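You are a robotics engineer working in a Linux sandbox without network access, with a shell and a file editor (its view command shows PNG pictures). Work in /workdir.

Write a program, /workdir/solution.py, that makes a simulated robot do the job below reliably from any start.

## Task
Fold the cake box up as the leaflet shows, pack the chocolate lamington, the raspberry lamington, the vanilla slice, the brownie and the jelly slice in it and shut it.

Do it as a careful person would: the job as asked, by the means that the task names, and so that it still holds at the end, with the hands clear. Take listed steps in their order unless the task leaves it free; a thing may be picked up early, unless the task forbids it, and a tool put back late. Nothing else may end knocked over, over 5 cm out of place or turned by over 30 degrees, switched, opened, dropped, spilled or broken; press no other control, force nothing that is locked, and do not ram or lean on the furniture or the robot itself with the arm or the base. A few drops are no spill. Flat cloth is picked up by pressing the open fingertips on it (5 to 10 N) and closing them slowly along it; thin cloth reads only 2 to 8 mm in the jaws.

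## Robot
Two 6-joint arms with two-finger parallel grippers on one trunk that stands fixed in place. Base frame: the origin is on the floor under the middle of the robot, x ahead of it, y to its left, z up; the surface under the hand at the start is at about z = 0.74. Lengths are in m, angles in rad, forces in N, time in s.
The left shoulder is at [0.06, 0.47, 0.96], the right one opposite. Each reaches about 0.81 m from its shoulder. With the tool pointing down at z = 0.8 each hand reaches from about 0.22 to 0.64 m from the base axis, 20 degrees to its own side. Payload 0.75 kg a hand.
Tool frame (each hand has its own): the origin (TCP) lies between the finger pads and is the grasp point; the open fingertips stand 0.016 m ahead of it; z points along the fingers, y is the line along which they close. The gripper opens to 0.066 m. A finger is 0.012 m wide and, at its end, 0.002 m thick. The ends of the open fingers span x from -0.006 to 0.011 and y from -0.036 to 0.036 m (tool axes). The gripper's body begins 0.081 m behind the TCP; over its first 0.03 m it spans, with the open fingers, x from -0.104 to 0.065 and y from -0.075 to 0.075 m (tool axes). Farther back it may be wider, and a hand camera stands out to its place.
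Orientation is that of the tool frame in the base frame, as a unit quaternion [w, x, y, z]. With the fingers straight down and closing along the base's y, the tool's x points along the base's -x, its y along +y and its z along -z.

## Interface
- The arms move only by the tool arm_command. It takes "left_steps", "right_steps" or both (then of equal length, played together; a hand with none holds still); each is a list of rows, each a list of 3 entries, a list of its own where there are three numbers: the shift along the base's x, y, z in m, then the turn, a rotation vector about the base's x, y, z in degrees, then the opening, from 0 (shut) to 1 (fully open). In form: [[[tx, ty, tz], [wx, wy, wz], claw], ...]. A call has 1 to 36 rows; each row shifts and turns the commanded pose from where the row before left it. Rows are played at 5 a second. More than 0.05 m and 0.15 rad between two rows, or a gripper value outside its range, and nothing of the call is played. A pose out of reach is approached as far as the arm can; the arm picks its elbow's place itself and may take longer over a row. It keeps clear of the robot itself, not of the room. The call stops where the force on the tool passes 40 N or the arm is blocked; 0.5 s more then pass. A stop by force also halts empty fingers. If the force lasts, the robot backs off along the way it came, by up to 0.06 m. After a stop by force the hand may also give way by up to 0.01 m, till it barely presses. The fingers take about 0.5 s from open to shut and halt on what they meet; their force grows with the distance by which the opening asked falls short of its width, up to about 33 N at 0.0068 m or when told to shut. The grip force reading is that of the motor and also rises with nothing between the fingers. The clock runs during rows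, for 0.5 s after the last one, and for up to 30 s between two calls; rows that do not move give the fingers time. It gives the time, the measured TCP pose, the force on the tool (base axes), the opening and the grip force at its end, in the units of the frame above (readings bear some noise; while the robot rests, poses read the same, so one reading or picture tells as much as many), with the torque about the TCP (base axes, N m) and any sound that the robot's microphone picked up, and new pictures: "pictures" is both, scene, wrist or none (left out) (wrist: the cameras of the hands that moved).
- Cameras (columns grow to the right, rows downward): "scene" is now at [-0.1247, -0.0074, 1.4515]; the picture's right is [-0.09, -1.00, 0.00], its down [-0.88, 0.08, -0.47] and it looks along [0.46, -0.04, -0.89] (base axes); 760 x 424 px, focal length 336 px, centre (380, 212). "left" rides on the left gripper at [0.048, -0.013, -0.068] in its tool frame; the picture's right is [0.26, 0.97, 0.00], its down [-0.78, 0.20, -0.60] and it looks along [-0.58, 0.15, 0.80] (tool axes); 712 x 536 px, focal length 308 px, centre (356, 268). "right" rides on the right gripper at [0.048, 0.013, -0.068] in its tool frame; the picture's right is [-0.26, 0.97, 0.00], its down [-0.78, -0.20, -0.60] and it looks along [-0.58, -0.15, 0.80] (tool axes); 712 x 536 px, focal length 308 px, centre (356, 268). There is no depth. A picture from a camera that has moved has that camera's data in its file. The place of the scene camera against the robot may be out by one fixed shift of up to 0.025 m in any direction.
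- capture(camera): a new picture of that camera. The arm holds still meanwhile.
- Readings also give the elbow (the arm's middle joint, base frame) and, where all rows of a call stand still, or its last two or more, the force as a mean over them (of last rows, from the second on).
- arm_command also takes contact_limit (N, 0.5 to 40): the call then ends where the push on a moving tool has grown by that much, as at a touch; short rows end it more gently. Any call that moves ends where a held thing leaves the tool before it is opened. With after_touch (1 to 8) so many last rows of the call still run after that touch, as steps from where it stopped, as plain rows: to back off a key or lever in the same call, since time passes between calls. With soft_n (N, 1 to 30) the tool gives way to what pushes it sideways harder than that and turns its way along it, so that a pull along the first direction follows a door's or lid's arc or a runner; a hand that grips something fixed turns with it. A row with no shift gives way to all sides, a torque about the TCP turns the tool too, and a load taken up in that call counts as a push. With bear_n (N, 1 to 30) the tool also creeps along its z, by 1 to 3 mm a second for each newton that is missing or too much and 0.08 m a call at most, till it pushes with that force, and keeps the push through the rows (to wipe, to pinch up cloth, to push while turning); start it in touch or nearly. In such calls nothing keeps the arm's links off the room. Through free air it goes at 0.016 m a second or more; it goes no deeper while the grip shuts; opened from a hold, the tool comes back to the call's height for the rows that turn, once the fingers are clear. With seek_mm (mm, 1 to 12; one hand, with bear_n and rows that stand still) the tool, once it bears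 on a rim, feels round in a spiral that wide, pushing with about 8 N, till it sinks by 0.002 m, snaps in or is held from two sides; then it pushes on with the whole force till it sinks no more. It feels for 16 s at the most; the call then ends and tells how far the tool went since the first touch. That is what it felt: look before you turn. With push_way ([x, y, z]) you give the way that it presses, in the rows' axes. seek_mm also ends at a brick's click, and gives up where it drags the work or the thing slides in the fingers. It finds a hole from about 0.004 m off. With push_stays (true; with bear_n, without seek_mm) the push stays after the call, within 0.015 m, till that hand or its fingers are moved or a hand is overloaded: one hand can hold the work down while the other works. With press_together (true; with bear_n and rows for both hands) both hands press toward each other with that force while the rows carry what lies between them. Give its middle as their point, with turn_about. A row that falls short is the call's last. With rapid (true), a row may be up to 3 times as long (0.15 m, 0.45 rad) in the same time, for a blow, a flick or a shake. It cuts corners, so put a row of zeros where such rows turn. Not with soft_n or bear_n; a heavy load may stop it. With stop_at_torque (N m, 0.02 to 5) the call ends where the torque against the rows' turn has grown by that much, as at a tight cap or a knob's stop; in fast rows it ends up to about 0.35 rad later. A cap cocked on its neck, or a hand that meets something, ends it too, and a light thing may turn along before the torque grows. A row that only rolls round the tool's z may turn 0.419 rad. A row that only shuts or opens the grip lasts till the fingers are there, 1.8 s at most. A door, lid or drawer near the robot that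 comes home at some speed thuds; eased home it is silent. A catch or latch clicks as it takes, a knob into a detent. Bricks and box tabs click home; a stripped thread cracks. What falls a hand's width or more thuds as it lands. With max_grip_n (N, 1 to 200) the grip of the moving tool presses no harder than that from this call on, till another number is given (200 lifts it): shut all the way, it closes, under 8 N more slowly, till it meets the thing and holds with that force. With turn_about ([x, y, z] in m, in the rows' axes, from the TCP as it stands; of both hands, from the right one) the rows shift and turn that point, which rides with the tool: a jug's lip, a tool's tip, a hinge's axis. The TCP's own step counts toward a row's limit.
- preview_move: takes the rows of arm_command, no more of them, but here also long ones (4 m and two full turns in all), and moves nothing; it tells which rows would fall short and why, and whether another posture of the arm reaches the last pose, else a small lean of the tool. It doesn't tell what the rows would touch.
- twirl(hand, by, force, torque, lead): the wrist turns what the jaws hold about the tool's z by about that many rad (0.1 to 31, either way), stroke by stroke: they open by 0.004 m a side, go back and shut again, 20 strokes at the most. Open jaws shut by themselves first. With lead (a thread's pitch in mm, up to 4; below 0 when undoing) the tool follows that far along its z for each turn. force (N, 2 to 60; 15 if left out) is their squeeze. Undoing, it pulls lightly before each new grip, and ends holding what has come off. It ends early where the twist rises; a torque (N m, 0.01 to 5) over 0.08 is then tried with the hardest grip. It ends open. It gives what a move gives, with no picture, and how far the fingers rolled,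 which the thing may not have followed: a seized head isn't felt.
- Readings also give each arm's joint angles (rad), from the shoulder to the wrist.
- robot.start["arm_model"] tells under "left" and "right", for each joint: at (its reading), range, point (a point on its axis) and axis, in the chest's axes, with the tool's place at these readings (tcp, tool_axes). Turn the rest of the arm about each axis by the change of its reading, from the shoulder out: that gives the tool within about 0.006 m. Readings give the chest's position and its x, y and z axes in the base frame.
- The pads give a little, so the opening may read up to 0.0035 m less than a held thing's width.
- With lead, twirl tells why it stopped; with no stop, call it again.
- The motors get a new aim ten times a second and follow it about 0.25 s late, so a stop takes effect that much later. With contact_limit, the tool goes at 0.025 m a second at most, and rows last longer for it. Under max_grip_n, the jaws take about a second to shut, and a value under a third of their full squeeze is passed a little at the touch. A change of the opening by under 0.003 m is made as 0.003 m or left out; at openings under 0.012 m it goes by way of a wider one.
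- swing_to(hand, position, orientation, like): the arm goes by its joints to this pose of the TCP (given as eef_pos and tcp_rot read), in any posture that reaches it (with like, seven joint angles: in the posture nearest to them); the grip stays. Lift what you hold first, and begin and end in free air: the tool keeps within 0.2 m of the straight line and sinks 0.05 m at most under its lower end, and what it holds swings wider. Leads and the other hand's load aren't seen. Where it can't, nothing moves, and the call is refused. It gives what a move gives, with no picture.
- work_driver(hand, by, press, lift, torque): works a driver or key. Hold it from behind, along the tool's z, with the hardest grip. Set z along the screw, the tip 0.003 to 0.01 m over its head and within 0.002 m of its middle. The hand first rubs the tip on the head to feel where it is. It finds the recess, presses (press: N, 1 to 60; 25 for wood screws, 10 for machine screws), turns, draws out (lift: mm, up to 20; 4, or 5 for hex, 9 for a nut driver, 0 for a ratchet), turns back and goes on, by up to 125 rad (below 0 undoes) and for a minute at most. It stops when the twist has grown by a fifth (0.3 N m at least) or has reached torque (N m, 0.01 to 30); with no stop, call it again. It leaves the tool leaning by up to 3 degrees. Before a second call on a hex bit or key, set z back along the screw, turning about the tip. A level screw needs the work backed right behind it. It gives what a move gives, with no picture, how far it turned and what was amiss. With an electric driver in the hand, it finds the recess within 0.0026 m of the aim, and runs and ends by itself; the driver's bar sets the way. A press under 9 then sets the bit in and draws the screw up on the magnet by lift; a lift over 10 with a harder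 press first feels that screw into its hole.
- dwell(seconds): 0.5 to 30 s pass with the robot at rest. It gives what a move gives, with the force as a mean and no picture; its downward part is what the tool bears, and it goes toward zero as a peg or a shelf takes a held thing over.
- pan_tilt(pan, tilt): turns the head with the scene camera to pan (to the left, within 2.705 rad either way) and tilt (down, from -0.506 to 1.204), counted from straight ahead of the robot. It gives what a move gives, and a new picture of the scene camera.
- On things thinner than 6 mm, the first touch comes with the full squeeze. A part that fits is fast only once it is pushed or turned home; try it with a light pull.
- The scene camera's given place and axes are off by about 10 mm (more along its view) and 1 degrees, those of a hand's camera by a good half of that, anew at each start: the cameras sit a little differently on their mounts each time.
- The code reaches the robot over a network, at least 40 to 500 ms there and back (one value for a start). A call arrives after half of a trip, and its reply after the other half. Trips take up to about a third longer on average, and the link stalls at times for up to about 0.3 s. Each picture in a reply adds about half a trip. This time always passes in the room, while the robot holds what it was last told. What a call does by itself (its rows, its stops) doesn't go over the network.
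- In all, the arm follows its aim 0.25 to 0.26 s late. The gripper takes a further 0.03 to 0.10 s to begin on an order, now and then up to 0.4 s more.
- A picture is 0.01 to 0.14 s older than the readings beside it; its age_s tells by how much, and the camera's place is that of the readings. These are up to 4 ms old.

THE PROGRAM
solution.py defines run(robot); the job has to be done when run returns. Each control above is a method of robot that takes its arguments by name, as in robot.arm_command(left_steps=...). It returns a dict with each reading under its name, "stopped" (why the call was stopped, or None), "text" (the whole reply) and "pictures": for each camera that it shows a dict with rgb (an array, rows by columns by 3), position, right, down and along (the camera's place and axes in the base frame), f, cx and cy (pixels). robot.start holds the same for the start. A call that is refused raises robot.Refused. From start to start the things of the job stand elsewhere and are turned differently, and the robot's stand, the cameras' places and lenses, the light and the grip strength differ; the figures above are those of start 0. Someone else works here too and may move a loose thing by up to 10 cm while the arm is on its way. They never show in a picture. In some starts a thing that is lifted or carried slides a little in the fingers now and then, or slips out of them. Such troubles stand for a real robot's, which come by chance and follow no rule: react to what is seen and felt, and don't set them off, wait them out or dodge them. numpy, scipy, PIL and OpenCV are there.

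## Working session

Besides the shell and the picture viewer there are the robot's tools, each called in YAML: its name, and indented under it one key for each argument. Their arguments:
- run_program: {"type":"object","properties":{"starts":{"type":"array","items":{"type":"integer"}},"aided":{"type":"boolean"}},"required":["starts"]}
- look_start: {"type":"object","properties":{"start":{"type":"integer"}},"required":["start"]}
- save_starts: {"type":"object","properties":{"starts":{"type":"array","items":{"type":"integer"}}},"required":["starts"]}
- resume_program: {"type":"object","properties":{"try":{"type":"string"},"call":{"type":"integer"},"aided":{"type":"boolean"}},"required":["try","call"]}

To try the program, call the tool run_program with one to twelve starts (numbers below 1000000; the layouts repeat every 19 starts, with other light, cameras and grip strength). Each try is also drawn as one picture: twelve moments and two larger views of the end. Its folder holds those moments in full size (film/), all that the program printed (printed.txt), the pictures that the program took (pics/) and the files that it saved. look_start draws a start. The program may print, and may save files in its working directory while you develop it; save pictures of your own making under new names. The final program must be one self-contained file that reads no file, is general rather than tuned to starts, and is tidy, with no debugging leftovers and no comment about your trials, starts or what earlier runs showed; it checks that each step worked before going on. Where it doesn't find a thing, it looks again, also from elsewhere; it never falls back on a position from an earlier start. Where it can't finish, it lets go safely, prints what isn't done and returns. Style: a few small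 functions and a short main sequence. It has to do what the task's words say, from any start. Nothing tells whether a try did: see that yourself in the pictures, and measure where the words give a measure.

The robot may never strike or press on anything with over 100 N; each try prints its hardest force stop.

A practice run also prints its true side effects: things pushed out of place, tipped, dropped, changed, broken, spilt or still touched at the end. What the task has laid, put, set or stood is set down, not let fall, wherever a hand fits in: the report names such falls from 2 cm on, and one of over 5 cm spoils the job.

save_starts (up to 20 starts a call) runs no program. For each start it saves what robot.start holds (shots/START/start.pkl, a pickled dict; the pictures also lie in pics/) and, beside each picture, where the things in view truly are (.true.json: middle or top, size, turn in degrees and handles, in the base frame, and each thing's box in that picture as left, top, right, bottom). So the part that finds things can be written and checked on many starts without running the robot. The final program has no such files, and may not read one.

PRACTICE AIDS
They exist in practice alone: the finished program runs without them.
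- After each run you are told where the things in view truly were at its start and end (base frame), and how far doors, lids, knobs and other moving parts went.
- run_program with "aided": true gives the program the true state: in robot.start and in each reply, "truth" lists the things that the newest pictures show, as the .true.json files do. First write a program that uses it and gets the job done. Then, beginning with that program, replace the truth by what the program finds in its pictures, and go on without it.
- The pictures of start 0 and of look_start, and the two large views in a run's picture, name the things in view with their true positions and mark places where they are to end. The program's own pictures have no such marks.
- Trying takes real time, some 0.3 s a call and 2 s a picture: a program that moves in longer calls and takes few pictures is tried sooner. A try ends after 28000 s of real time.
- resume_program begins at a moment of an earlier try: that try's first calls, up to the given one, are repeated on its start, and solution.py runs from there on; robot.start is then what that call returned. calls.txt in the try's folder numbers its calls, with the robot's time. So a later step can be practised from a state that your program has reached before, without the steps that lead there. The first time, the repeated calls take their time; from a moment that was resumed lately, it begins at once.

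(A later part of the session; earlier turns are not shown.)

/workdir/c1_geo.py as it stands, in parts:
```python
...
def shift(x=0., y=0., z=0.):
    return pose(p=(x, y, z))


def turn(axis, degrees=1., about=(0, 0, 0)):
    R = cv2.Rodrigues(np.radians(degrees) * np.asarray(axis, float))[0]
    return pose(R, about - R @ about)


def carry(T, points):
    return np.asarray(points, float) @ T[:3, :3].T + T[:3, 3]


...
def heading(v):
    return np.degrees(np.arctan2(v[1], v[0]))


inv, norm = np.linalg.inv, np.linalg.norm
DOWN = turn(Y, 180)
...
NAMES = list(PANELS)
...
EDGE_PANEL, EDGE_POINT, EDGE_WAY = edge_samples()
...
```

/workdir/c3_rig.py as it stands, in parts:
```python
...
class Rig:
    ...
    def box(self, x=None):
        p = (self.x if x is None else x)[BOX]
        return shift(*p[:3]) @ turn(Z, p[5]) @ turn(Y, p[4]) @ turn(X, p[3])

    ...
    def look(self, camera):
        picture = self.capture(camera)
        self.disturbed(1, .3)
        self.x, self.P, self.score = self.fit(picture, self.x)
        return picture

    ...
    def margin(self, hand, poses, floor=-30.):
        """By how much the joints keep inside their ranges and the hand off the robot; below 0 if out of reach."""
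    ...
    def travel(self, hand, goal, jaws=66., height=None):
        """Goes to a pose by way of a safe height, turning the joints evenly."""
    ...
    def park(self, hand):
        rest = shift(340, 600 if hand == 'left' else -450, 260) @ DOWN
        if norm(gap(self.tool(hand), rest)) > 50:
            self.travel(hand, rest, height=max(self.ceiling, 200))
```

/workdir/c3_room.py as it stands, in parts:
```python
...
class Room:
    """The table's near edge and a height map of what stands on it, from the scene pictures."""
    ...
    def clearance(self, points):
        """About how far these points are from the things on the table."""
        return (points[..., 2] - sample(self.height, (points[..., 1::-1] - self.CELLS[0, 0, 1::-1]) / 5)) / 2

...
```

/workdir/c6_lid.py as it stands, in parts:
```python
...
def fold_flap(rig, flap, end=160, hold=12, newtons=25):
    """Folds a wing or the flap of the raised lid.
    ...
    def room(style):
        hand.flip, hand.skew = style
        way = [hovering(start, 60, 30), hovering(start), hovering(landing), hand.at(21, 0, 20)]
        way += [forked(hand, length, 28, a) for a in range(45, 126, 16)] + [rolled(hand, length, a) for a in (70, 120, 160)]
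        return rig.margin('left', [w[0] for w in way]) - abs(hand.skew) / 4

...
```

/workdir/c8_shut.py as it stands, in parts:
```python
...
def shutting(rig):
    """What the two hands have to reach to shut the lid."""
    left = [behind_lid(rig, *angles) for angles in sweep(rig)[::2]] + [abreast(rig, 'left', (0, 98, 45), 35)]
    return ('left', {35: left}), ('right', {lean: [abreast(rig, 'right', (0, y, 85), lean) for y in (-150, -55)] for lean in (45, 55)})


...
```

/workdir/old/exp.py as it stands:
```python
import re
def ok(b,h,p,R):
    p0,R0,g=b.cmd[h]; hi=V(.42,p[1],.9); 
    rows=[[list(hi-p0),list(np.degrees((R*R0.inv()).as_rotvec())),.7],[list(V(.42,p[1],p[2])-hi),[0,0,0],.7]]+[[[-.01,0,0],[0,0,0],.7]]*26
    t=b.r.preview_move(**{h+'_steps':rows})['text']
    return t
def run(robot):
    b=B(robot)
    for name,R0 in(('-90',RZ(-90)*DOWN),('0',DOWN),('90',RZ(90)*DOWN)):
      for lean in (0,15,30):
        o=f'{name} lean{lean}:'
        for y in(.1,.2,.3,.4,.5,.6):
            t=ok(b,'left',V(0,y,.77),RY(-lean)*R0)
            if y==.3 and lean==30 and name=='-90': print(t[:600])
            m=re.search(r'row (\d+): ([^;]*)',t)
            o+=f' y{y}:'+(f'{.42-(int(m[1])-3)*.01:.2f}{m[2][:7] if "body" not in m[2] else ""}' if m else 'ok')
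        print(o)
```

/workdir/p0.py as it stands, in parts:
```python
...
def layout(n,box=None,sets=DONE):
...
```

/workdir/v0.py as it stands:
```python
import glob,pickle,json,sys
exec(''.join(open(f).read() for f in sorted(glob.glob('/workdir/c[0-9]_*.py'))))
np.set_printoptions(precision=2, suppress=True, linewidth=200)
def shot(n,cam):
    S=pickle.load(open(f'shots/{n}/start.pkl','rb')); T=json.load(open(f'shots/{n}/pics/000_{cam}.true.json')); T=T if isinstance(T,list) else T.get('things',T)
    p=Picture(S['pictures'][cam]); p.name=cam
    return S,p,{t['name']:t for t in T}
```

```bash
cd /workdir; cat c7_cake.py c8_shut.py; cat dev.py exp.py mk.py r.sh
```

```text
# ---------------------------------------------------------------- the cakes

BROWN, ROSY = ((.28, -.12, -1.8), (.8, .17, .15)), ((.4, -.5, -.5), (2.5, -.03, .7))
YELLOW, WHITE = ((.05, -.015, .36), (.27, .6, 1)), ((.07, -.25, .1), (.33, -.02, 1))
# thing: size, depth of its coloured part, range of its colour, and its usual colour
LOOKS = {
    'chocolate lamington': ((44, 44, 28), 25, BROWN, (.41, .04, -.2)),
    'raspberry lamington': ((44, 44, 28), 25, ROSY, (.58, -.26, .3)),
    'vanilla slice': ((36, 54, 27), 2, YELLOW, (.19, .06, .55)),
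    'brownie': ((36, 54, 24), 24, BROWN, (.42, .04, -.62)),
    'jelly slice': ((36, 54, 26), 4, ROSY, (1.1, -.2, -.05)),
    'board': ((150, 270, 10), 5, WHITE, (.17, -.09, .45)),
}


def find(picture, camera, name, guess, radius):
    """The pose of a cake or the board that stands within radius of the guess and as high, or None."""
    size, depth, colours, usual = LOOKS[name]
    corners = np.array([(x * size[0], y * size[1], size[2] - z) for x in (-.5, .5) for y in (-.5, .5) for z in (0, depth)])
    found = []
    for outline, free, colour in picture.patches(*colours):
        x, y, _ = picture.on_plane(camera, outline, guess[2, 3] + corners[:, 2].mean()).mean(0)
        place, off = pose(guess[:3, :3], (x, y, guess[2, 3])), norm([x, y] - guess[:2, 3])
        share = cv2.contourArea(outline) / cv2.contourArea(picture.hull(camera, carry(place, corners)))
        if off < radius and .35 < share < 1.5:
            found.append((norm((colour - usual) * [.5, 1, 1]) + .5 * abs(share - .85) + .1 * off / radius, free, place))
    if found:
        _, free, place = min(found, key=lambda f: f[0])
        return picture.fit_block(camera, free, corners, place)


SLOTS = {'chocolate lamington': (-33, -38), 'raspberry lamington': (33, -38),
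         'vanilla slice': (0, 28), 'brownie': (50, 28), 'jelly slice': (-50, 28)}
# The outline of the fingers and the cameras across the jaws: x and z from the fingertips.
PROFILE = np.linspace([(-110, 0, -98), (-55, 0, -98), (-31, 0, -75), (5, 0, 0), (21, 0, -75), (32, 0, -82), (60, 0, -82)],
                      [(-55, 0, -98), (-31, 0, -75), (-5, 0, 0), (21, 0, -75), (32, 0, -82), (60, 0, -82), (60, 0, -105)], 20).reshape(-1, 3)


def slot(rig, name):
    return rig.box() @ shift(*SLOTS[name], 3)


def cake_grip(spin, lean):
    """The hand's pose against a cake: closing across its width (spin 90 or 270) or its length."""
    return shift(z=12) @ turn(Z, spin) @ turn(Y, -lean) @ DOWN


def span(name, spin):
    return LOOKS[name][0][spin % 180 == 0]


def off_others(rig, name, points):
    """How far these points are from the other cakes."""
    return min((abs(carry(inv(rig.places[other]), points)) - np.multiply(LOOKS[other][0], (.5, .5, 1))).max(1).min()
               for other in SLOTS if other != name)


def grip_margin(rig, hand, name, T, jaws):
    """By how much a hand can reach this pose from above, and keeps off the box's walls and the other cakes there."""
    P = carry(inv(rig.box()) @ T, PROFILE)
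    walls = np.maximum(abs(abs(P[:, :2]).max(1) - 92) - 6, P[:, 2] - 55).min()
    fingers = [(x * (5 + .3 * h), y * (jaws / 2 + 2.4 + .2 * h), -h) for x in (-1, 0, 1) for y in (-1, 1) for h in (0, 8, 16)]
    least = min(walls + 3, off_others(rig, name, carry(T, fingers)) - 2)
    return min(least, rig.margin(hand, [T, shift(z=65) @ T], 0)) if least > 0 else least


def best_carry(rig, name, source, target):
    """How best to take a cake from one place to another: merit (below 0 if it can't be), hand, grip, turn of the cake."""
    options = []
    for hand in OFFSET:
        for lean in (0, 12, 24, 30, 35, -12):
            pick, put = ({spin: grip_margin(rig, hand, name, T @ cake_grip(spin, lean), span(name, spin) + room)
                          for spin in range(0, 360, 90)} for T, room in ((source, 22), (target, 2)))
            for a in pick:
                for b in put:
                    if span(name, a) == span(name, b):
                        ease = 1 - abs(lean) / 150 - .4 * (span(name, a) > 50) - .02 * (a != b)
                        options.append((min(pick[a], put[b], 5) * ease, hand, (a, lean), b - a))
    return max(options)


def surface(rig, place):
    """This pose, set on what lies under it: the box's floor, the board or the table."""
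    on_box, on_board = (abs(carry(inv(T), place[:3, 3])[:2]) for T in (rig.box(), rig.places['board']))
    return shift(z=(3 if (on_box < 92).all() else 10 if (on_board < (75, 135)).all() else 0) - place[2, 3]) @ place


def spot(rig, picture, name, radius):
    """Looks for a cake within radius of where it was. Tells whether it is there."""
    for _ in range(2):
        place = find(picture, rig.camera(picture), name, rig.places[name], radius)
        if place is None:
            return False
        old, step = rig.places[name], 90 if 'lamington' in name else 180
        place = surface(rig, place @ turn(Z, -step * round(gap(old, place)[5] / step)))
        rig.places[name] = place
        if place[2, 3] == old[2, 3]:
            break
    return True


def pick(rig, hand, name, grip):
    """Takes a cake gently. Tells whether it is in the jaws."""
    width = span(name, grip[0])
    jaws = min(66, width + 16)
    rig.travel(hand, shift(z=65) @ rig.places[name] @ cake_grip(*grip), height=75 if rig.tool(hand)[1, 3] < rig.box()[1, 3] + 80 else None)
    for height in (65, 32):
        before = rig.places[name]
        rig.settle(hand, shift(z=height) @ before @ cake_grip(*grip), 66, 2 if height > 40 else 1)
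        if not spot(rig, rig.capture(hand), name, 40) or norm(gap(before, rig.places[name])) > (25 if height > 40 else 8):
            return False
        say('spot', gap(before, rig.places[name])[[0, 1, 5]], end='')
    goal = rig.places[name] @ cake_grip(*grip)
    rig.settle(hand, shift(z=24) @ goal, jaws)
    rig.settle(hand, goal, jaws, 2.5, 1)
    rig.grip(hand, 0, 3)
    say(rig.st(hand), end='')
    if abs(rig.width(hand) + 4 - width) < 6:
        return True
    release(rig, hand, jaws)
    return False


def release(rig, hand, jaws):
    rig.grip(hand, jaws)
    rig.move(hand, (shift(z=65) @ rig.tool(hand), jaws))


def put(rig, hand, name, target):
    """Carries the cake in the jaws to a place, given against the box, and sets it down. Tells whether it got there."""
    width, grip = rig.width(hand), inv(rig.places[name]) @ rig.tool(hand)
    rig.move(hand, (shift(z=45) @ rig.tool(hand), 0))
    for height in (70, 60, 10, 0):
        if rig.width(hand) < width - 8:
            rig.grip(hand, 66)
            return False
        goal = shift(z=height) @ rig.box() @ target @ grip
        if height > 68:
            rig.travel(hand, goal, 0, 78)
            rig.look(hand)
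        else:
            rig.settle(hand, goal, 0, 1.2, 2 if height else 1)
        say(rig.st(hand), end='')
    rig.places[name] = rig.box() @ target
    release(rig, hand, width + 9)
    rig.grip(hand, 66)
    return spot(rig, rig.capture(hand), name, 25)


def survey(rig):
    """Finds the board and the cakes in a new scene picture. Gives the names of the cakes that show."""
    picture = rig.look('scene')
    board = find(picture, rig.camera(picture), 'board', rig.places.get('board', shift(450, -100)), 330)
    if board is not None:
        rig.places['board'] = board
    for name in SLOTS:
        rig.places.setdefault(name, shift(450, -100, 10))
    return [name for name in SLOTS if 'board' in rig.places and (spot(rig, picture, name, 30) or spot(rig, picture, name, 450))]


def packed(rig, name):
    x, y, _ = carry(inv(rig.box()), rig.places[name][:3, 3])
    return norm(np.subtract((x, y), SLOTS[name])) < 12


def halfway(rig, name):
    """A free place on the board from which the other hand can take a cake on."""
    places = [rig.places['board'] @ shift(x, y, 10) for x in range(-44, 45, 22) for y in range(-102, 103, 17)]
    free = [T for T in places if off_others(rig, name, T[None, :3, 3]) > 36]
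    free.sort(key=lambda T: norm((T[:3, 3] - rig.arms['left'].shoulder)[:2]))
    return max(free[:8:2], key=lambda T: min(best_carry(rig, name, *leg)[0] for leg in ((rig.places[name], T), (T, slot(rig, name)))))


def pack(rig, name):
    """Puts a cake in its place in the box, with the hand that reaches both; else by way of a place in between."""
    for _ in range(6):
        target = slot(rig, name)
        merit, hand, grip, spin = best_carry(rig, name, rig.places[name], target)
        if merit <= 0:
            target = halfway(rig, name)
            merit, hand, grip, spin = best_carry(rig, name, rig.places[name], target)
        say('\npack', name, hand, grip, spin, f'{merit:.1f}', target[:3, 3], end=' ')
        rig.park('left' if hand == 'right' else 'right')
        if hand not in rig.mount:
            rig.travel(hand, rig.box() @ shift(0, -170, 110) @ turn(Z, 75) @ turn(Y, -10) @ DOWN, height=110)
            rig.look(hand)
        if not (pick(rig, hand, name, grip) and put(rig, hand, name, inv(rig.box()) @ target @ turn(Z, spin))):
            rig.park(hand)
            survey(rig)
        if packed(rig, name):
            return
    raise Failed(f'the {name} is not packed')


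# ---------------------------------------------------------------- shutting the lid

def abreast(rig, hand, point, lean):
    """Pose with both fingertips side by side, their upper corners at a point of the box's frame, leaning away from its middle."""
    return rig.box() @ shift(*point) @ turn(Z, 90 if hand == 'right' else -90) @ turn(Y, -lean) @ DOWN @ shift(4.8)


def on_lid(rig, panel, y, off, *angles):
    """A point on the outside of the lid or its flap, with the back wall, the lid and the flap at these angles."""
    frames = rig.bent(dict(zip(('back wall', 'lid', 'lid flap'), angles)))
    return carry(inv(rig.box()) @ frames[panel], (0, y, -1.5 - off))


def behind_lid(rig, wall, lid, depth, off=0.):
    """Pose at which the left fingers lie on the lid's back, so far from its end."""
    down = max(wall + lid, 71 - 35)
    way = np.array([0, -cos(down), -sin(down)])
    return abreast(rig, 'left', on_lid(rig, 'lid', 333, 0, wall, lid) + depth * way + off * np.cross(X, way), 35)


def sweep(rig):
    """The lid's way. The fingers slide toward the hinge as they push, so that their friction holds the box down."""
    return [(rig.angle('back wall'), 0, 14), (55, 2, 22), (86, 10, 36), (90, 25, 48), (90, 42, 60), (90, 62, 70)]


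def lower_lid(rig, lean):
    """Swings the lid most of the way down with the left hand, while the right keeps the box from sliding."""
    rig.park('left')
    rig.travel('right', abreast(rig, 'right', (0, -150, 100), lean), height=100)
    rig.look('right')
    rig.settle('right', abreast(rig, 'right', (0, -110, 42), lean), 66, 2)
    rig.move('right', (abreast(rig, 'right', (0, -99, 42), lean), 66))
    say('stop', lean, rig.st('right'), end='')
    rig.travel('left', behind_lid(rig, *sweep(rig)[0], 45))
    rig.look('left')
    way = sweep(rig)
    rig.settle('left', behind_lid(rig, *way[0], 12), 66, 2)
    for a, b in zip(way, way[1:]):
        if b == way[-1]:
            rig.move('right', (abreast(rig, 'right', (0, -140, 70), lean), 66))
        rig.move('left', *[(behind_lid(rig, *angles), 66) for angles in np.linspace(a, b, 5)], mm=12)
        say(rig.st('left'), end='')
    rig.settle('left', behind_lid(rig, *way[-1]), 66, 1.5, 2)
    say(rig.st('left'), end='')


def tuck_flap(rig, lean, along=16):
    """The right fingertips bend the flap in and draw it down inside the front wall, while the left ones back the box."""
    rest, ahead = rig.angle('lid flap'), rig.box()[:3, 1]

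    def goals(lid, flap, off=0., newtons=None):
        push = ahead * (4 * max(0, flap - rest) / (along + 3) if newtons is None else newtons)
        front = abreast(rig, 'right', on_lid(rig, 'lid flap', 333 + along, off, 90, lid, flap), lean)
        return {'right': (front, 66, push - Z), 'left': (abreast(rig, 'left', (0, 98, 45), 35), 66, -push)}

    def both(*state):
        rig.play({hand: rig.as_read(hand, [goal]) for hand, goal in goals(*state).items()}, mm=4)
        errors = {hand: gap(rig.tool(hand), goal[0]) for hand, goal in goals(*state).items()}
        for hand in errors:
            rig.trim[hand][:3] += .5 * errors[hand][:3]
        say('\n', *errors['left'][:3].round(), *errors['right'][:3].round(), rig.st('right'), end='')

    rig.settle('right', goals(62, rest, 8)['right'][0], 66, 1.5)
    rig.move('right', goals(63, rest + 8, 0, 1)['right'])
    say('touch', rig.st('right'), end='')
    rig.move('left', (behind_lid(rig, *sweep(rig)[-1], 45), 66), (abreast(rig, 'left', (0, 125, 110), 35), 66), mm=20)
    rig.settle('left', abreast(rig, 'left', (0, 112, 45), 35), 66, 2)
    rig.move('left', goals(64, rest)['left'])
    say('back', rig.st('left'), end='')
    trims = {hand: rig.trim[hand].copy() for hand in OFFSET}
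    for lid, flap in ((66, 85), (68, 96), (71, 106), (73, 106), (77, 106), (82, 102), (84, 98)):
        both(lid, flap)
    rig.trim.update(trims)
    both(82, 94, 5, 0)
    rig.move('right', (abreast(rig, 'right', (0, -112, 75), lean), 66), (abreast(rig, 'right', (0, -105, 125), lean), 66))
    say('let', rig.st('right'), end='')


def press_lid(rig, lean):
    rig.move('right', *[(abreast(rig, 'right', (0, -62, z), lean), 66) for z in (120, 85)])
    say(rig.st('right'), end='')
    rig.move('right', (abreast(rig, 'right', (0, -62, 58), lean), 66, -10 * Z), mm=5)
    say(rig.st('right'), end='')
    rig.wait(20)
    rig.move('left', (abreast(rig, 'left', (0, 130, 50), 35), 66))
    rig.move('right', (abreast(rig, 'right', (0, -62, 75), lean), 66))
    say(rig.st('right'), end='')
    rig.move('right', (abreast(rig, 'right', (0, -150, 130), lean), 66))
    say(rig.st('right'), end='')


def shut(rig, lean=45):
    lower_lid(rig, lean)
    tuck_flap(rig, lean)
    press_lid(rig, lean)


def shutting(rig):
    """What the two hands have to reach to shut the lid."""
    left = [behind_lid(rig, *angles) for angles in sweep(rig)[::2]] + [abreast(rig, 'left', (0, 98, 45), 35)]
    return ('left', {35: left}), ('right', {lean: [abreast(rig, 'right', (0, y, 85), lean) for y in (-150, -55)] for lean in (45, 55)})


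def stretch(rig):
    """A cost for places of the box: how far the hands must stretch to take each cake straight to its slot."""
    def cost(place):
        far = [min(max(norm((p - arm.shoulder)[:2]) for p in (rig.places[name][:3, 3], carry(place, (*xy, 0))))
                   for arm in rig.arms.values()) for name, xy in SLOTS.items()]
        return np.clip(np.subtract(far, 640) / 15, 0, 5).sum() + max(0, 340 - place[0, 3]) / 15
    return cost

# ================================================================ development only
import pickle, base64, time
np.set_printoptions(precision=1, suppress=True, linewidth=200)
SHORT = dict(zip(CREASES, 'RS LS RFE LFE RBE LBE FW WT IW BW LID FL RW LW'.split()))
KEEP = ('x', 'P', 'aim', 'trim', 'going', 'jaws', 'mount', 'places', 'ceiling')


class Spy:
    def __init__(s, robot, n0, T):
        s.r, s.n, s.T, s.start, s.Refused, s.log, s.rig = robot, n0, T, robot.start, robot.Refused, {}, None
        s.take(robot.start)

    def take(s, r):
        for t in r.get('truth', []): s.T[t['name']] = t

    def __getattr__(s, name):
        def call(**k):
            if s.rig: s.rig.snap()
            r = getattr(s.r, name)(**k); s.n += 1; s.take(r)
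            for l in r['text'].split('\n'):
                if l.strip() and not l.startswith(('taken', 'time_s', 'left_', 'right_', 'chest', 'head pan', 'left joints allow', 'right joints allow', 'stops so far', 'picture')):
                    print(f'  [{s.n}] ' + l.replace('hand out of reach, approached as far as the arm can', 'OOR')[:120])
            return r
        return call


class Dev(Rig):
    def __init__(s, robot, pin=True):
        st = pickle.loads(base64.b64decode(RESUME)) if RESUME else None
        spy = Spy(robot, st['n'] if st else 0, st['T'] if st else {})
        s.pin, s.looks, s.score = pin, [], 0
        if st:
            spy.start = {**st['now'], **robot.start, 'arm_model': st['now']['arm_model'], 'chest position': st['now']['chest position']}
        super().__init__(spy); spy.rig = s; s.spy = spy
        if st: s.__dict__.update(st['state'])

    def snap(s):
        extra = {k: v for k, v in s.__dict__.items() if k in KEEP or k in getattr(Rig, 'MORE', ())}
        now = {k: v for k, v in s.now.items() if k not in ('pictures', 'truth', 'text')}
        now.update({k: s.spy.start[k] for k in ('arm_model', 'chest position')})
        s.spy.log[s.spy.n] = pickle.dumps(dict(n=s.spy.n, T=s.spy.T, now=now, state=extra))

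    def play(s, *a, **k):
        s.snap(); keep = s.spy.rig; s.spy.rig = None
        try: return super().play(*a, **k)
        finally: s.spy.rig = keep

    def truth(s):
        T = s.spy.T; b = T['cake box']
        return np.r_[1000 * (np.array(b['centre']) - [0, 0, .7415]), b['yaw']], np.array([T.get('cake box ' + c, {'now': 0})['now'] for c in CREASES])

    def A(s):
        return ' '.join(f'{SHORT[c]}={a:.0f}' for c, a in zip(CREASES, s.truth()[1]) if abs(a) > 1.5)

    def st(s, hand, F=None, k=0):
        F = s.box() if F is None else F; p = carry(inv(F) @ s.tool(hand), [0, k * s.width(hand) / 2, 0]); f = F[:3, :3].T @ s.force(hand)
        b = s.truth()[0]; d = carry(inv(s.box()), b[:3])
        return (f' [{s.spy.n}]({p[0]:.0f},{p[1]:.0f},{p[2]:.0f} w{s.width(hand):.0f} g{s.squeeze(hand):.0f} F{f[0]:.0f},{f[1]:.0f},{f[2]:.0f}'
                f' b{d[0]:.0f},{d[1]:.0f},{b[2]:.0f} y{b[3] - s.x[BOX][5]:.0f} {s.A()})')

    def capture(s, camera):
        p = super().capture(camera)
        s.looks.append(dict(n=s.spy.n, camera=camera, x=s.x.copy(), P=s.P.copy(), mount=dict(s.mount), now={k: v for k, v in s.now.items() if k not in ('text', 'truth')}, T=dict(s.spy.T)))
        s.looks[-1]['now']['pictures'] = {camera: s.now['pictures'][camera]}
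        return p

    def use_truth(s):
        b, a = s.truth()
        for i, v, sp in zip((0, 1, 5), b[[0, 1, 3]], (6, 6, 2)): s.forget(BOX.start + i, v, sp)
        for c, v in zip(CREASES, a): s.expect(c, v, .5)

    def look(s, camera, *a, **k):
        if not s.pin:
            p = super().look(camera, *a, **k)
        else:
            p = s.capture(camera)
            b, a = s.truth(); s.disturbed(1, .3)
            if abs(b[:2] - s.x[BOX][:2]).max() > 25 or abs(b[3] - s.x[BOX][5]) > 8: s.use_truth()
            for c, v in zip(CREASES, a): s.expect(c, v, .5)
            s.x, s.P, s.score = s.fit(p, s.x)
        im = np.ascontiguousarray(np.clip(p.rgb[..., ::-1], 0, 255).astype(np.uint8)); cam = s.camera(p)
        for name, T in s.frames().items():
            O = np.array(PANELS[name][3], float); O = carry(T, np.c_[O, np.zeros(len(O))])
            for a_, b_ in zip(O, np.roll(O, -1, 0)):
                uv, z = p.project(cam, np.linspace(a_, b_, 12)); uv = uv[z > 15]
                if len(uv) > 1: cv2.polylines(im, [np.round(uv * 16).astype(np.int32)], False, (255, 0, 255), 1, cv2.LINE_AA, shift=4)
        cv2.imwrite(f'see_{s.spy.n:03d}_{camera}.jpg', im)
        return p

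    def done(s):
        s.snap(); pickle.dump(s.spy.log, open('states.pkl', 'wb')); pickle.dump((s.spy.start['arm_model'], s.looks), open('looks.pkl', 'wb'))


def run(robot):
    rig = Dev(robot); t0 = time.time(); print(time.strftime('%X'))
    try: trial(rig)
    except Failed as e: print('FAILED', e)
    finally: rig.done(); print('real', round(time.time() - t0), 'calls', rig.spy.n)



LEVEL = 1
def say(*a, level=1, **k):
    if level <= LEVEL: print(*a, **k)

LEVEL = 1
def say(*a, level=1, **k):
    if level <= LEVEL: print(*a, **k)

def cakes(rig):
    b = rig.truth()[0]; B = inv(shift(*b[:3]) @ turn(Z, b[3]))
    for n in SLOTS:
        t = rig.spy.T.get(n)
        if t: print('\n   ', n[:5], carry(B, 1000 * (np.array(t['centre']) - [0, 0, .74])), round(t['yaw'] - b[3]), 'est err', rig.places[n][:2, 3] - 1000 * np.array(t['centre'][:2]), end='')
    print()

def trial(rig):
    rig.places, rig.ceiling = {}, 190.
    fold_flap(rig, 'lid flap'); rig.look('left')
    shove(rig, shift(420, 320) @ turn(Z, -8))
    fold_flap(rig, 'left lid wing'); rig.look('left')
    rig.park('left'); rig.park('right')
    rig.views = [rig.look('scene')]
    print(survey(rig))
    _, lean = arrange(rig, *shutting(rig), cost=stretch(rig))
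    rig.park('left')
    rig.travel('right', rig.box() @ shift(0, -170, 110) @ turn(Z, 75) @ turn(Y, -10) @ DOWN, height=110)
    rig.look('right')
    for name in SLOTS:
        pack(rig, name)
    cakes(rig); print('PACKED', rig.spy.n)
    shut(rig, lean)
    rig.park('right'); rig.park('left'); rig.wait(20); rig.look('scene'); print(rig.A())
# usage: mk.py [run call]   builds solution.py for experiments (optionally with the state of an earlier try)
import sys,glob,pickle,base64
st=''
if len(sys.argv)>2:
    d=glob.glob(f'runs/{int(sys.argv[1]):03d}_*')[0]; st=base64.b64encode(pickle.load(open(d+'/states.pkl','rb'))[int(sys.argv[2])]).decode(); print(d)
s=''.join(open(f).read() for f in sorted(glob.glob('c[0-9]_*.py')))
open('solution.py','w').write(s+f'\nRESUME={st!r}\n'+open('dev.py').read()+open('exp.py').read())
import solution
d=$(ls -d runs/* | tail -1); echo $d; cat $d/printed.txt | sh f.sh "${1:-XX}" | cut -c1-${2:-130}
```

```bash
cd /workdir; cat f.sh; cat p0.py p1.py; ls runs | tail -5; sed -n 365,400p runs/054_start10/calls.txt | cut -c1-160
```

```text
sed 's/ \[/\n[/g' | sed -E "s/(${1:-LBE})=-?[0-9]+ ?//g" | grep -v '^ *$' | cut -c1-200
exec(open('sim.py').read()); exec(open('v0.py').read())
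import time
LEVEL=1
def say(*a,level=1,**k):
    if level<=LEVEL: print(*a,**k)
DONE=dict(RS=88,LS=88,RFE=90,LFE=90,FW=90,WT=90,IW=90,RBE=88,LBE=88,BW=26,FL=100,RW=98,LW=98)
def layout(n,box=None,sets=DONE):
    S,p,T=shot(n,'scene')
    class R: start=S
    rig=Rig(R); rig.views=[p]
    # a picture without the hands: paint the robot as table, except next to the leaflet
    p.colour=p.colour.copy(); d=cv2.dilate((p.colour[...,2]<-.6).astype(np.uint8),np.ones((7,7))); d[int(p.project(p.given,np.array([270.,0,0]))[0][1]):]=0
    p.colour=np.dstack([(cv2.inpaint(np.clip(128+60*p.colour[...,i],0,255).astype(np.uint8),d,3,cv2.INPAINT_TELEA)-128.)/60 for i in range(3)])
    p0=shot(n,'scene')[1]
    c=np.mean([1000*np.array(T[k]['centre'][:2])-find(p0,p.given,k,shift(450,-100,10),330)[:2,3] for k in SLOTS],0); rig.x[LOCAL['scene']][:2]=c
    for k in LOOKS: rig.places[k]=find(p0,rig.camera(p),k,shift(450,-100,10*(k!='board')),330)
    b=T['cake box']; rig.x[BOX][[0,1,5]]=box or (*(1000*np.array(b['centre'][:2])),b['yaw'])
    rig.x[ANGLES]=[sets.get(SHORT[c],0) for c in CREASES]; rig.A=lambda:''; rig.look=lambda *a:None
    return rig
def shove(rig,T): rig.x[BOX][[0,1,5]]=*T[:2,3],heading(T[:3,0])
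drag=shove
exec(open('p0.py').read())
for n in map(int,sys.argv[1:]):
    rig=layout(n,(410,320,-8)); t=time.time(); print(n,end=' '); LEVEL=0
    st=arrange(rig,*shutting(rig),cost=stretch(rig)); print(rig.x[BOX][[0,1,5]],st,'%.0fs'%(time.time()-t),end=' ')
    for name in SLOTS:
        for i in range(2):
            target=slot(rig,name); m,h,g,s=best_carry(rig,name,rig.places[name],target)
            if m<=0: target=halfway(rig,name); m,h,g,s=best_carry(rig,name,rig.places[name],target); print('via%d'%target[2,3],end='')
            print(f'{h[0].upper()}{g[0]},{g[1]}({m:.0f})',end=' '); rig.places[name]=target@turn(Z,s)
            if packed(rig,name): break
    print('%.0fs'%(time.time()-t))
050_start10
051_start10
052_start10
053_start10
054_start10
365 931.0 s arm_command
366 933.4 s arm_command
367 946.3 s dwell
368 949.1 s arm_command
369 953.1 s arm_command
370 956.2 s arm_command
371 957.4 s arm_command
372 959.3 s arm_command
373 959.6 s capture
374 964.3 s arm_command
375 969.2 s arm_command
376 969.6 s capture
377 970.1 s capture
378 977.1 s arm_command
379 978.4 s arm_command
380 979.8 s arm_command
381 980.9 s arm_command
382 982.1 s arm_command
383 984.0 s arm_command
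384 985.2 s arm_command
385 989.0 s arm_command
386 990.4 s arm_command
387 992.6 s arm_command
388 993.0 s capture
389 999.6 s arm_command
390 1004.5 s arm_command
391 1004.8 s capture
392 1016.1 s arm_command
393 1017.2 s arm_command
394 1018.3 s arm_command
395 1019.4 s arm_command
396 1019.8 s capture
397 1021.7 s arm_command
398 1022.7 s arm_command
399 1023.8 s arm_command
400 1024.8 s arm_command
```

```bash
cd /workdir; cat > p2.py <<'E'
exec(open('p0.py').read())
n=int(sys.argv[1]); rig=layout(n,(410,320,-8)); room=Room(rig); print('edge',room.edge,'board',rig.places['board'][:2,3],heading(rig.places['board'][:3,0]))
here=rig.box(); tasks=[(h,{k:np.array(v) for k,v in w.items()}) for h,w in shutting(rig)]
frames=rig.frames(); outline = np.concatenate([carry(frames[name], EDGE_POINT[EDGE_PANEL == i][::8]) for i, name in enumerate(NAMES)])
for yaw in (-24,-8,8):
  print('yaw',yaw)
  for x in range(280,400,20):
    print(x,end=': ')
    for y in range(150,330,30):
        M=shift(x,y)@turn(Z,yaw)@inv(here)
        print('(%4.0f %4.0f %4.0f %4.0f)'%(room.clearance(carry(M,outline)).min()+5,rig.margin('left',M@tasks[0][1][35]),max(rig.margin('right',M@w) for w in tasks[1][1].values()),max(room.margin(M@w) for w in tasks[1][1].values())),end=' ')
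    print()
E
python3 p2.py 5; python3 p2.py 17
```

```text
edge 235.0 board [ 413.83 -143.45] -153.21929632846962
yaw -24
280: (  42   33  -61   70) (  69   33  -61   75) (  96   31  -61   96) ( 122   29  -61  123) ( 149   26  -61  149) ( 176   24  -61  176) 
300: (  33   35  -41   52) (  60   35  -41   61) (  87   32  -41   87) ( 113   30  -41  114) ( 140   28  -41  140) ( 167   26  -41  167) 
320: (  24   37  -21   35) (  51   36  -21   51) (  78   34  -21   78) ( 104   32  -21  105) ( 131   30  -21  131) ( 158   28  -21  158) 
340: (  15   38  -20   32) (  42   37  -16   42) (  69   36  -12   69) (  95   34   -8   96) ( 122   32   -4  122) ( 149   30   -6  149) 
360: (   6   35  -19   32) (  33   34  -16   38) (  59   33  -12   60) (  86   31   -8   87) ( 113   29   -3  113) ( 140   27  -14  140) 
380: (  -2   31  -20   31) (  24   30  -12   34) (  50   29  -10   51) (  77   28   -7   78) ( 104   26   -2  104) ( 131   23  -11  131) 
yaw -8
280: (  43   22   -5   32) (  70   24   -5   39) (  96   26   -5   63) ( 123   27   -5   90) ( 150   25   -5  112) ( 177   24   -5  139) 
300: (  34   24    1   32) (  61   25    0   38) (  87   27   -1   54) ( 114   29   -1   76) ( 141   27    1  103) ( 168   26   -1  130) 
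320: (  25   25    3   32) (  52   27    2   23) (  78   29    1   45) ( 105   31    1   67) ( 132   29    3   94) ( 159   28   -1  121) 
340: (  16   27    5   21) (  43   28    4   21) (  69   30    3   36) (  96   32    4   58) ( 123   31    5   85) ( 150   30    1  112) 
360: (  12   28    7   17) (  34   30    6   21) (  60   32    5   27) (  87   34    6   54) ( 114   33    4   76) ( 141   32   -4  103) 
380: (  14   30    8   10) (  33   32    8   21) (  56   34    7   21) (  78   36    8   45) ( 105   35    5   67) ( 132   34   -8   94) 
yaw 8
280: (  54  -24   17   21) (  81  -24   17   21) ( 107  -24   17   33) ( 134  -24   16   54) ( 161  -24   10   76) ( 188  -24    0  103) 
300: (  45   -4   19   21) (  72   -4   19   21) (  98   -4   19   24) ( 125   -4   14   51) ( 152   -4    7   67) ( 179   -4   -7   94) 
320: (  36   14   21   13) (  63   16   21   21) (  89   16   17   21) ( 116   16   12   42) ( 143   16    4   58) ( 170   16   -8   85) 
340: (  28   15   23    9) (  54   18   20   21) (  80   20   15   21) ( 107   23    9   33) ( 134   25   -1   54) ( 161   28  -11   76) 
360: (  25   16   22    9) (  49   19   17   21) (  72   21   12   21) (  98   23    5   24) ( 125   26   -8   51) ( 152   29  -11   67) 
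380: (  23   18   19    9) (  47   20   15   13) (  70   22    9   21) (  93   25    0   21) ( 117   27  -11   42) ( 143   29  -15   58) 
edge 175.0 board [ 422.65 -153.84] 15.963571843223791
yaw -24
280: (  51   33  -61  100) (  79   33  -61   94) ( 108   31  -61   98) ( 137   29  -61  115) ( 166   26  -61  144) ( 195   24  -61  173) 
300: (  45   35  -41   81) (  74   35  -41   75) ( 103   32  -41   82) ( 132   30  -41  110) ( 160   28  -41  139) ( 189   26  -41  168) 
320: (  40   37  -21   62) (  68   36  -21   58) (  97   34  -21   75) ( 126   32  -21  104) ( 155   30  -21  133) ( 177   28  -21  162) 
340: (  34   38  -20   44) (  63   37  -17   52) (  92   36  -12   70) ( 121   34   -8   99) ( 149   32   -4  128) ( 160   30   -6  157) 
360: (  29   35  -19   32) (  57   34  -16   38) (  86   33  -12   64) ( 115   31   -8   93) ( 140   29   -3  122) ( 143   27  -14  151) 
380: (  23   31  -20   32) (  52   30  -12   38) (  81   29  -10   59) ( 110   28   -7   88) ( 123   26   -2  117) ( 126   23  -11  146) 
yaw -8
280: (  58   22   -5   47) (  87   24   -5   49) ( 116   26   -5   67) ( 145   27   -5   83) ( 174   25   -5  112) ( 203   24   -5  132) 
300: (  53   24    1   32) (  82   25   -0   38) ( 111   27   -1   61) ( 139   29   -1   78) ( 168   27    0   97) ( 197   26   -1  126) 
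320: (  47   25    3   32) (  76   27    2   38) ( 105   29    1   44) ( 134   31    1   72) ( 163   29    3   92) ( 192   28   -1  121) 
340: (  42   27    5   30) (  71   28    4   32) ( 100   30    3   38) ( 128   32    3   67) ( 157   31    5   86) ( 180   30    1  115) 
360: (  36   28    7   22) (  65   30    6   21) (  94   32    5   32) ( 123   34    6   54) ( 152   33    4   81) ( 163   31   -4  110) 
380: (  31   30    8   19) (  60   32    8   21) (  89   34    7   27) ( 117   35    8   54) ( 144   35    5   75) ( 146   33   -8  104) 
yaw 8
280: (  74  -24   17   32) ( 103  -24   17   25) ( 132  -24   17   36) ( 161  -24   16   54) ( 190  -24   10   81) ( 218  -24    0  110) 
300: (  69   -4   19   21) (  97   -4   19   21) ( 126   -4   19   30) ( 155   -4   14   54) ( 184   -4    7   75) ( 210   -4   -7  104) 
320: (  63   14   21   21) (  92   16   21   21) ( 121   16   17   25) ( 150   16   12   54) ( 179   16    4   70) ( 193   16   -8   99) 
340: (  58   15   23   16) (  86   18   20   21) ( 115   20   15   21) ( 144   23    9   48) ( 173   25   -1   64) ( 176   28  -11   93) 
360: (  52   16   22   11) (  81   19   18   21) ( 110   21   12   21) ( 139   23    5   43) ( 159   26  -11   59) ( 159   28  -11   88) 
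380: (  47   18   19    9) (  75   20   15   21) ( 104   22    9   21) ( 133   24    1   37) ( 142   27  -11   54) ( 142   29  -15   82) 
```

```bash
cd /workdir; sed -i 's|max(0, 340 - place\[0, 3\]) / 15|max(0, 335 - place[0, 3]) / 3|' c8_shut.py; (python3 p1.py 0 1 2 3 4 5 6 7 8 9 > o1.txt &  python3 p1.py 10 11 12 13 14 15 16 17 18 > o2.txt; wait); cat o1.txt o2.txt
```

```text
0 [355. 240.   0.] [35, 55] 10s L270,0(5) L180,24(4) L270,0(5) L180,35(2) L180,12(3) 13s
1 [355. 240.   0.] [35, 55] 9s L270,35(4) via10R90,24(4) L180,-12(5) L270,12(5) L180,35(2) L270,0(5) 18s
2 [340. 120.   8.] [35, 45] 1s R270,-12(5) R90,24(4) R90,35(4) via10R270,0(5) L270,12(5) R90,24(4) 10s
3 [340.  60.  -8.] [35, 55] 0s R270,0(5) R270,0(5) R270,-12(5) via9R270,0(5) L180,30(2) R270,12(4) 9s
4 [355. 240.   0.] [35, 55] 7s L180,35(3) L270,12(5) via10R270,12(5) L270,-12(5) L270,35(2) via10R270,12(5) L270,-12(5) 23s
5 [340. 150.   0.] [35, 45] 1s R270,-12(5) R90,30(4) L270,35(3) L270,35(1) L270,12(5) 4s
6 [340. 120.   8.] [35, 45] 1s R270,-12(5) R90,24(4) R90,35(4) via10R270,0(5) L270,12(5) R270,24(4) 10s
7 [340.  60.  -8.] [35, 55] 0s R270,0(5) R270,0(5) R270,-12(5) R90,24(4) R270,-12(5) 4s
8 [355. 240.   0.] [35, 55] 9s L270,0(5) L270,-12(5) L90,-12(5) L180,35(0) via10R270,0(5) L270,0(5) 17s
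9 [340.  60.   0.] [35, 45] 1s R270,0(5) R270,0(5) R270,-12(5) R90,24(4) R270,-12(5) 4s
10 [370. 180.   0.] [35, 45] 2s R180,30(4) via10R270,0(5) L180,0(5) L270,30(4) L90,-12(4) L270,0(5) 11s
11 [340.  60.  -8.] [35, 55] 0s R270,0(5) R270,0(5) R270,12(4) R270,24(4) R270,35(4) 4s
12 [340.  90.   8.] [35, 45] 1s R270,0(5) R270,-12(5) R270,24(4) R270,35(2) R270,12(4) 3s
13 [355. 240.   0.] [35, 45] 12s via10R0,24(4) L180,0(5) L270,35(3) L270,24(4) L270,12(5) L270,0(5) 21s
14 [340.  60.  -8.] [35, 55] 0s R270,0(5) R270,0(5) R270,-12(5) R90,24(4) R270,-12(5) 3s
15 [340.  60.  -8.] [35, 55] 0s R270,0(5) R270,0(5) R270,-12(5) R90,24(4) R270,-12(5) 4s
16 [340.  60.  -8.] [35, 55] 0s R270,0(5) R270,0(5) R270,-12(5) R90,24(4) R270,-12(5) 4s
17 [340. 120.   8.] [35, 45] 1s R0,12(5) L90,-12(5) R90,35(4) via10R270,0(5) L270,12(5) R90,24(4) 9s
18 [340. 150.   0.] [35, 45] 1s R270,-12(5) R270,30(4) via10R270,0(5) L270,0(5) L270,24(4) L270,12(5) 10s
```

```bash
cd /workdir; python3 - <<'E'
s=open('exp.py').read()
a=s.index("    fold_flap(rig, 'lid flap')"); b=s.index("    rig.views =")
s=s[:a]+s[b:]
s=s.replace("""    rig.park('left')
    rig.travel('right', rig.box() @ shift(0, -170, 110) @ turn(Z, 75) @ turn(Y, -10) @ DOWN, height=110)
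    rig.look('right')
""","")
open('exp.py','w').write(s)
E
python3 mk.py 54 375; tail -12 exp.py
```

```text
runs/054_start10
    print()

def trial(rig):
    rig.places, rig.ceiling = {}, 190.
    rig.views = [rig.look('scene')]
    print(survey(rig))
    _, lean = arrange(rig, *shutting(rig), cost=stretch(rig))
    for name in SLOTS:
        pack(rig, name)
    cakes(rig); print('PACKED', rig.spy.n)
    shut(rig, lean)
    rig.park('right'); rig.park('left'); rig.wait(20); rig.look('scene'); print(rig.A())
```

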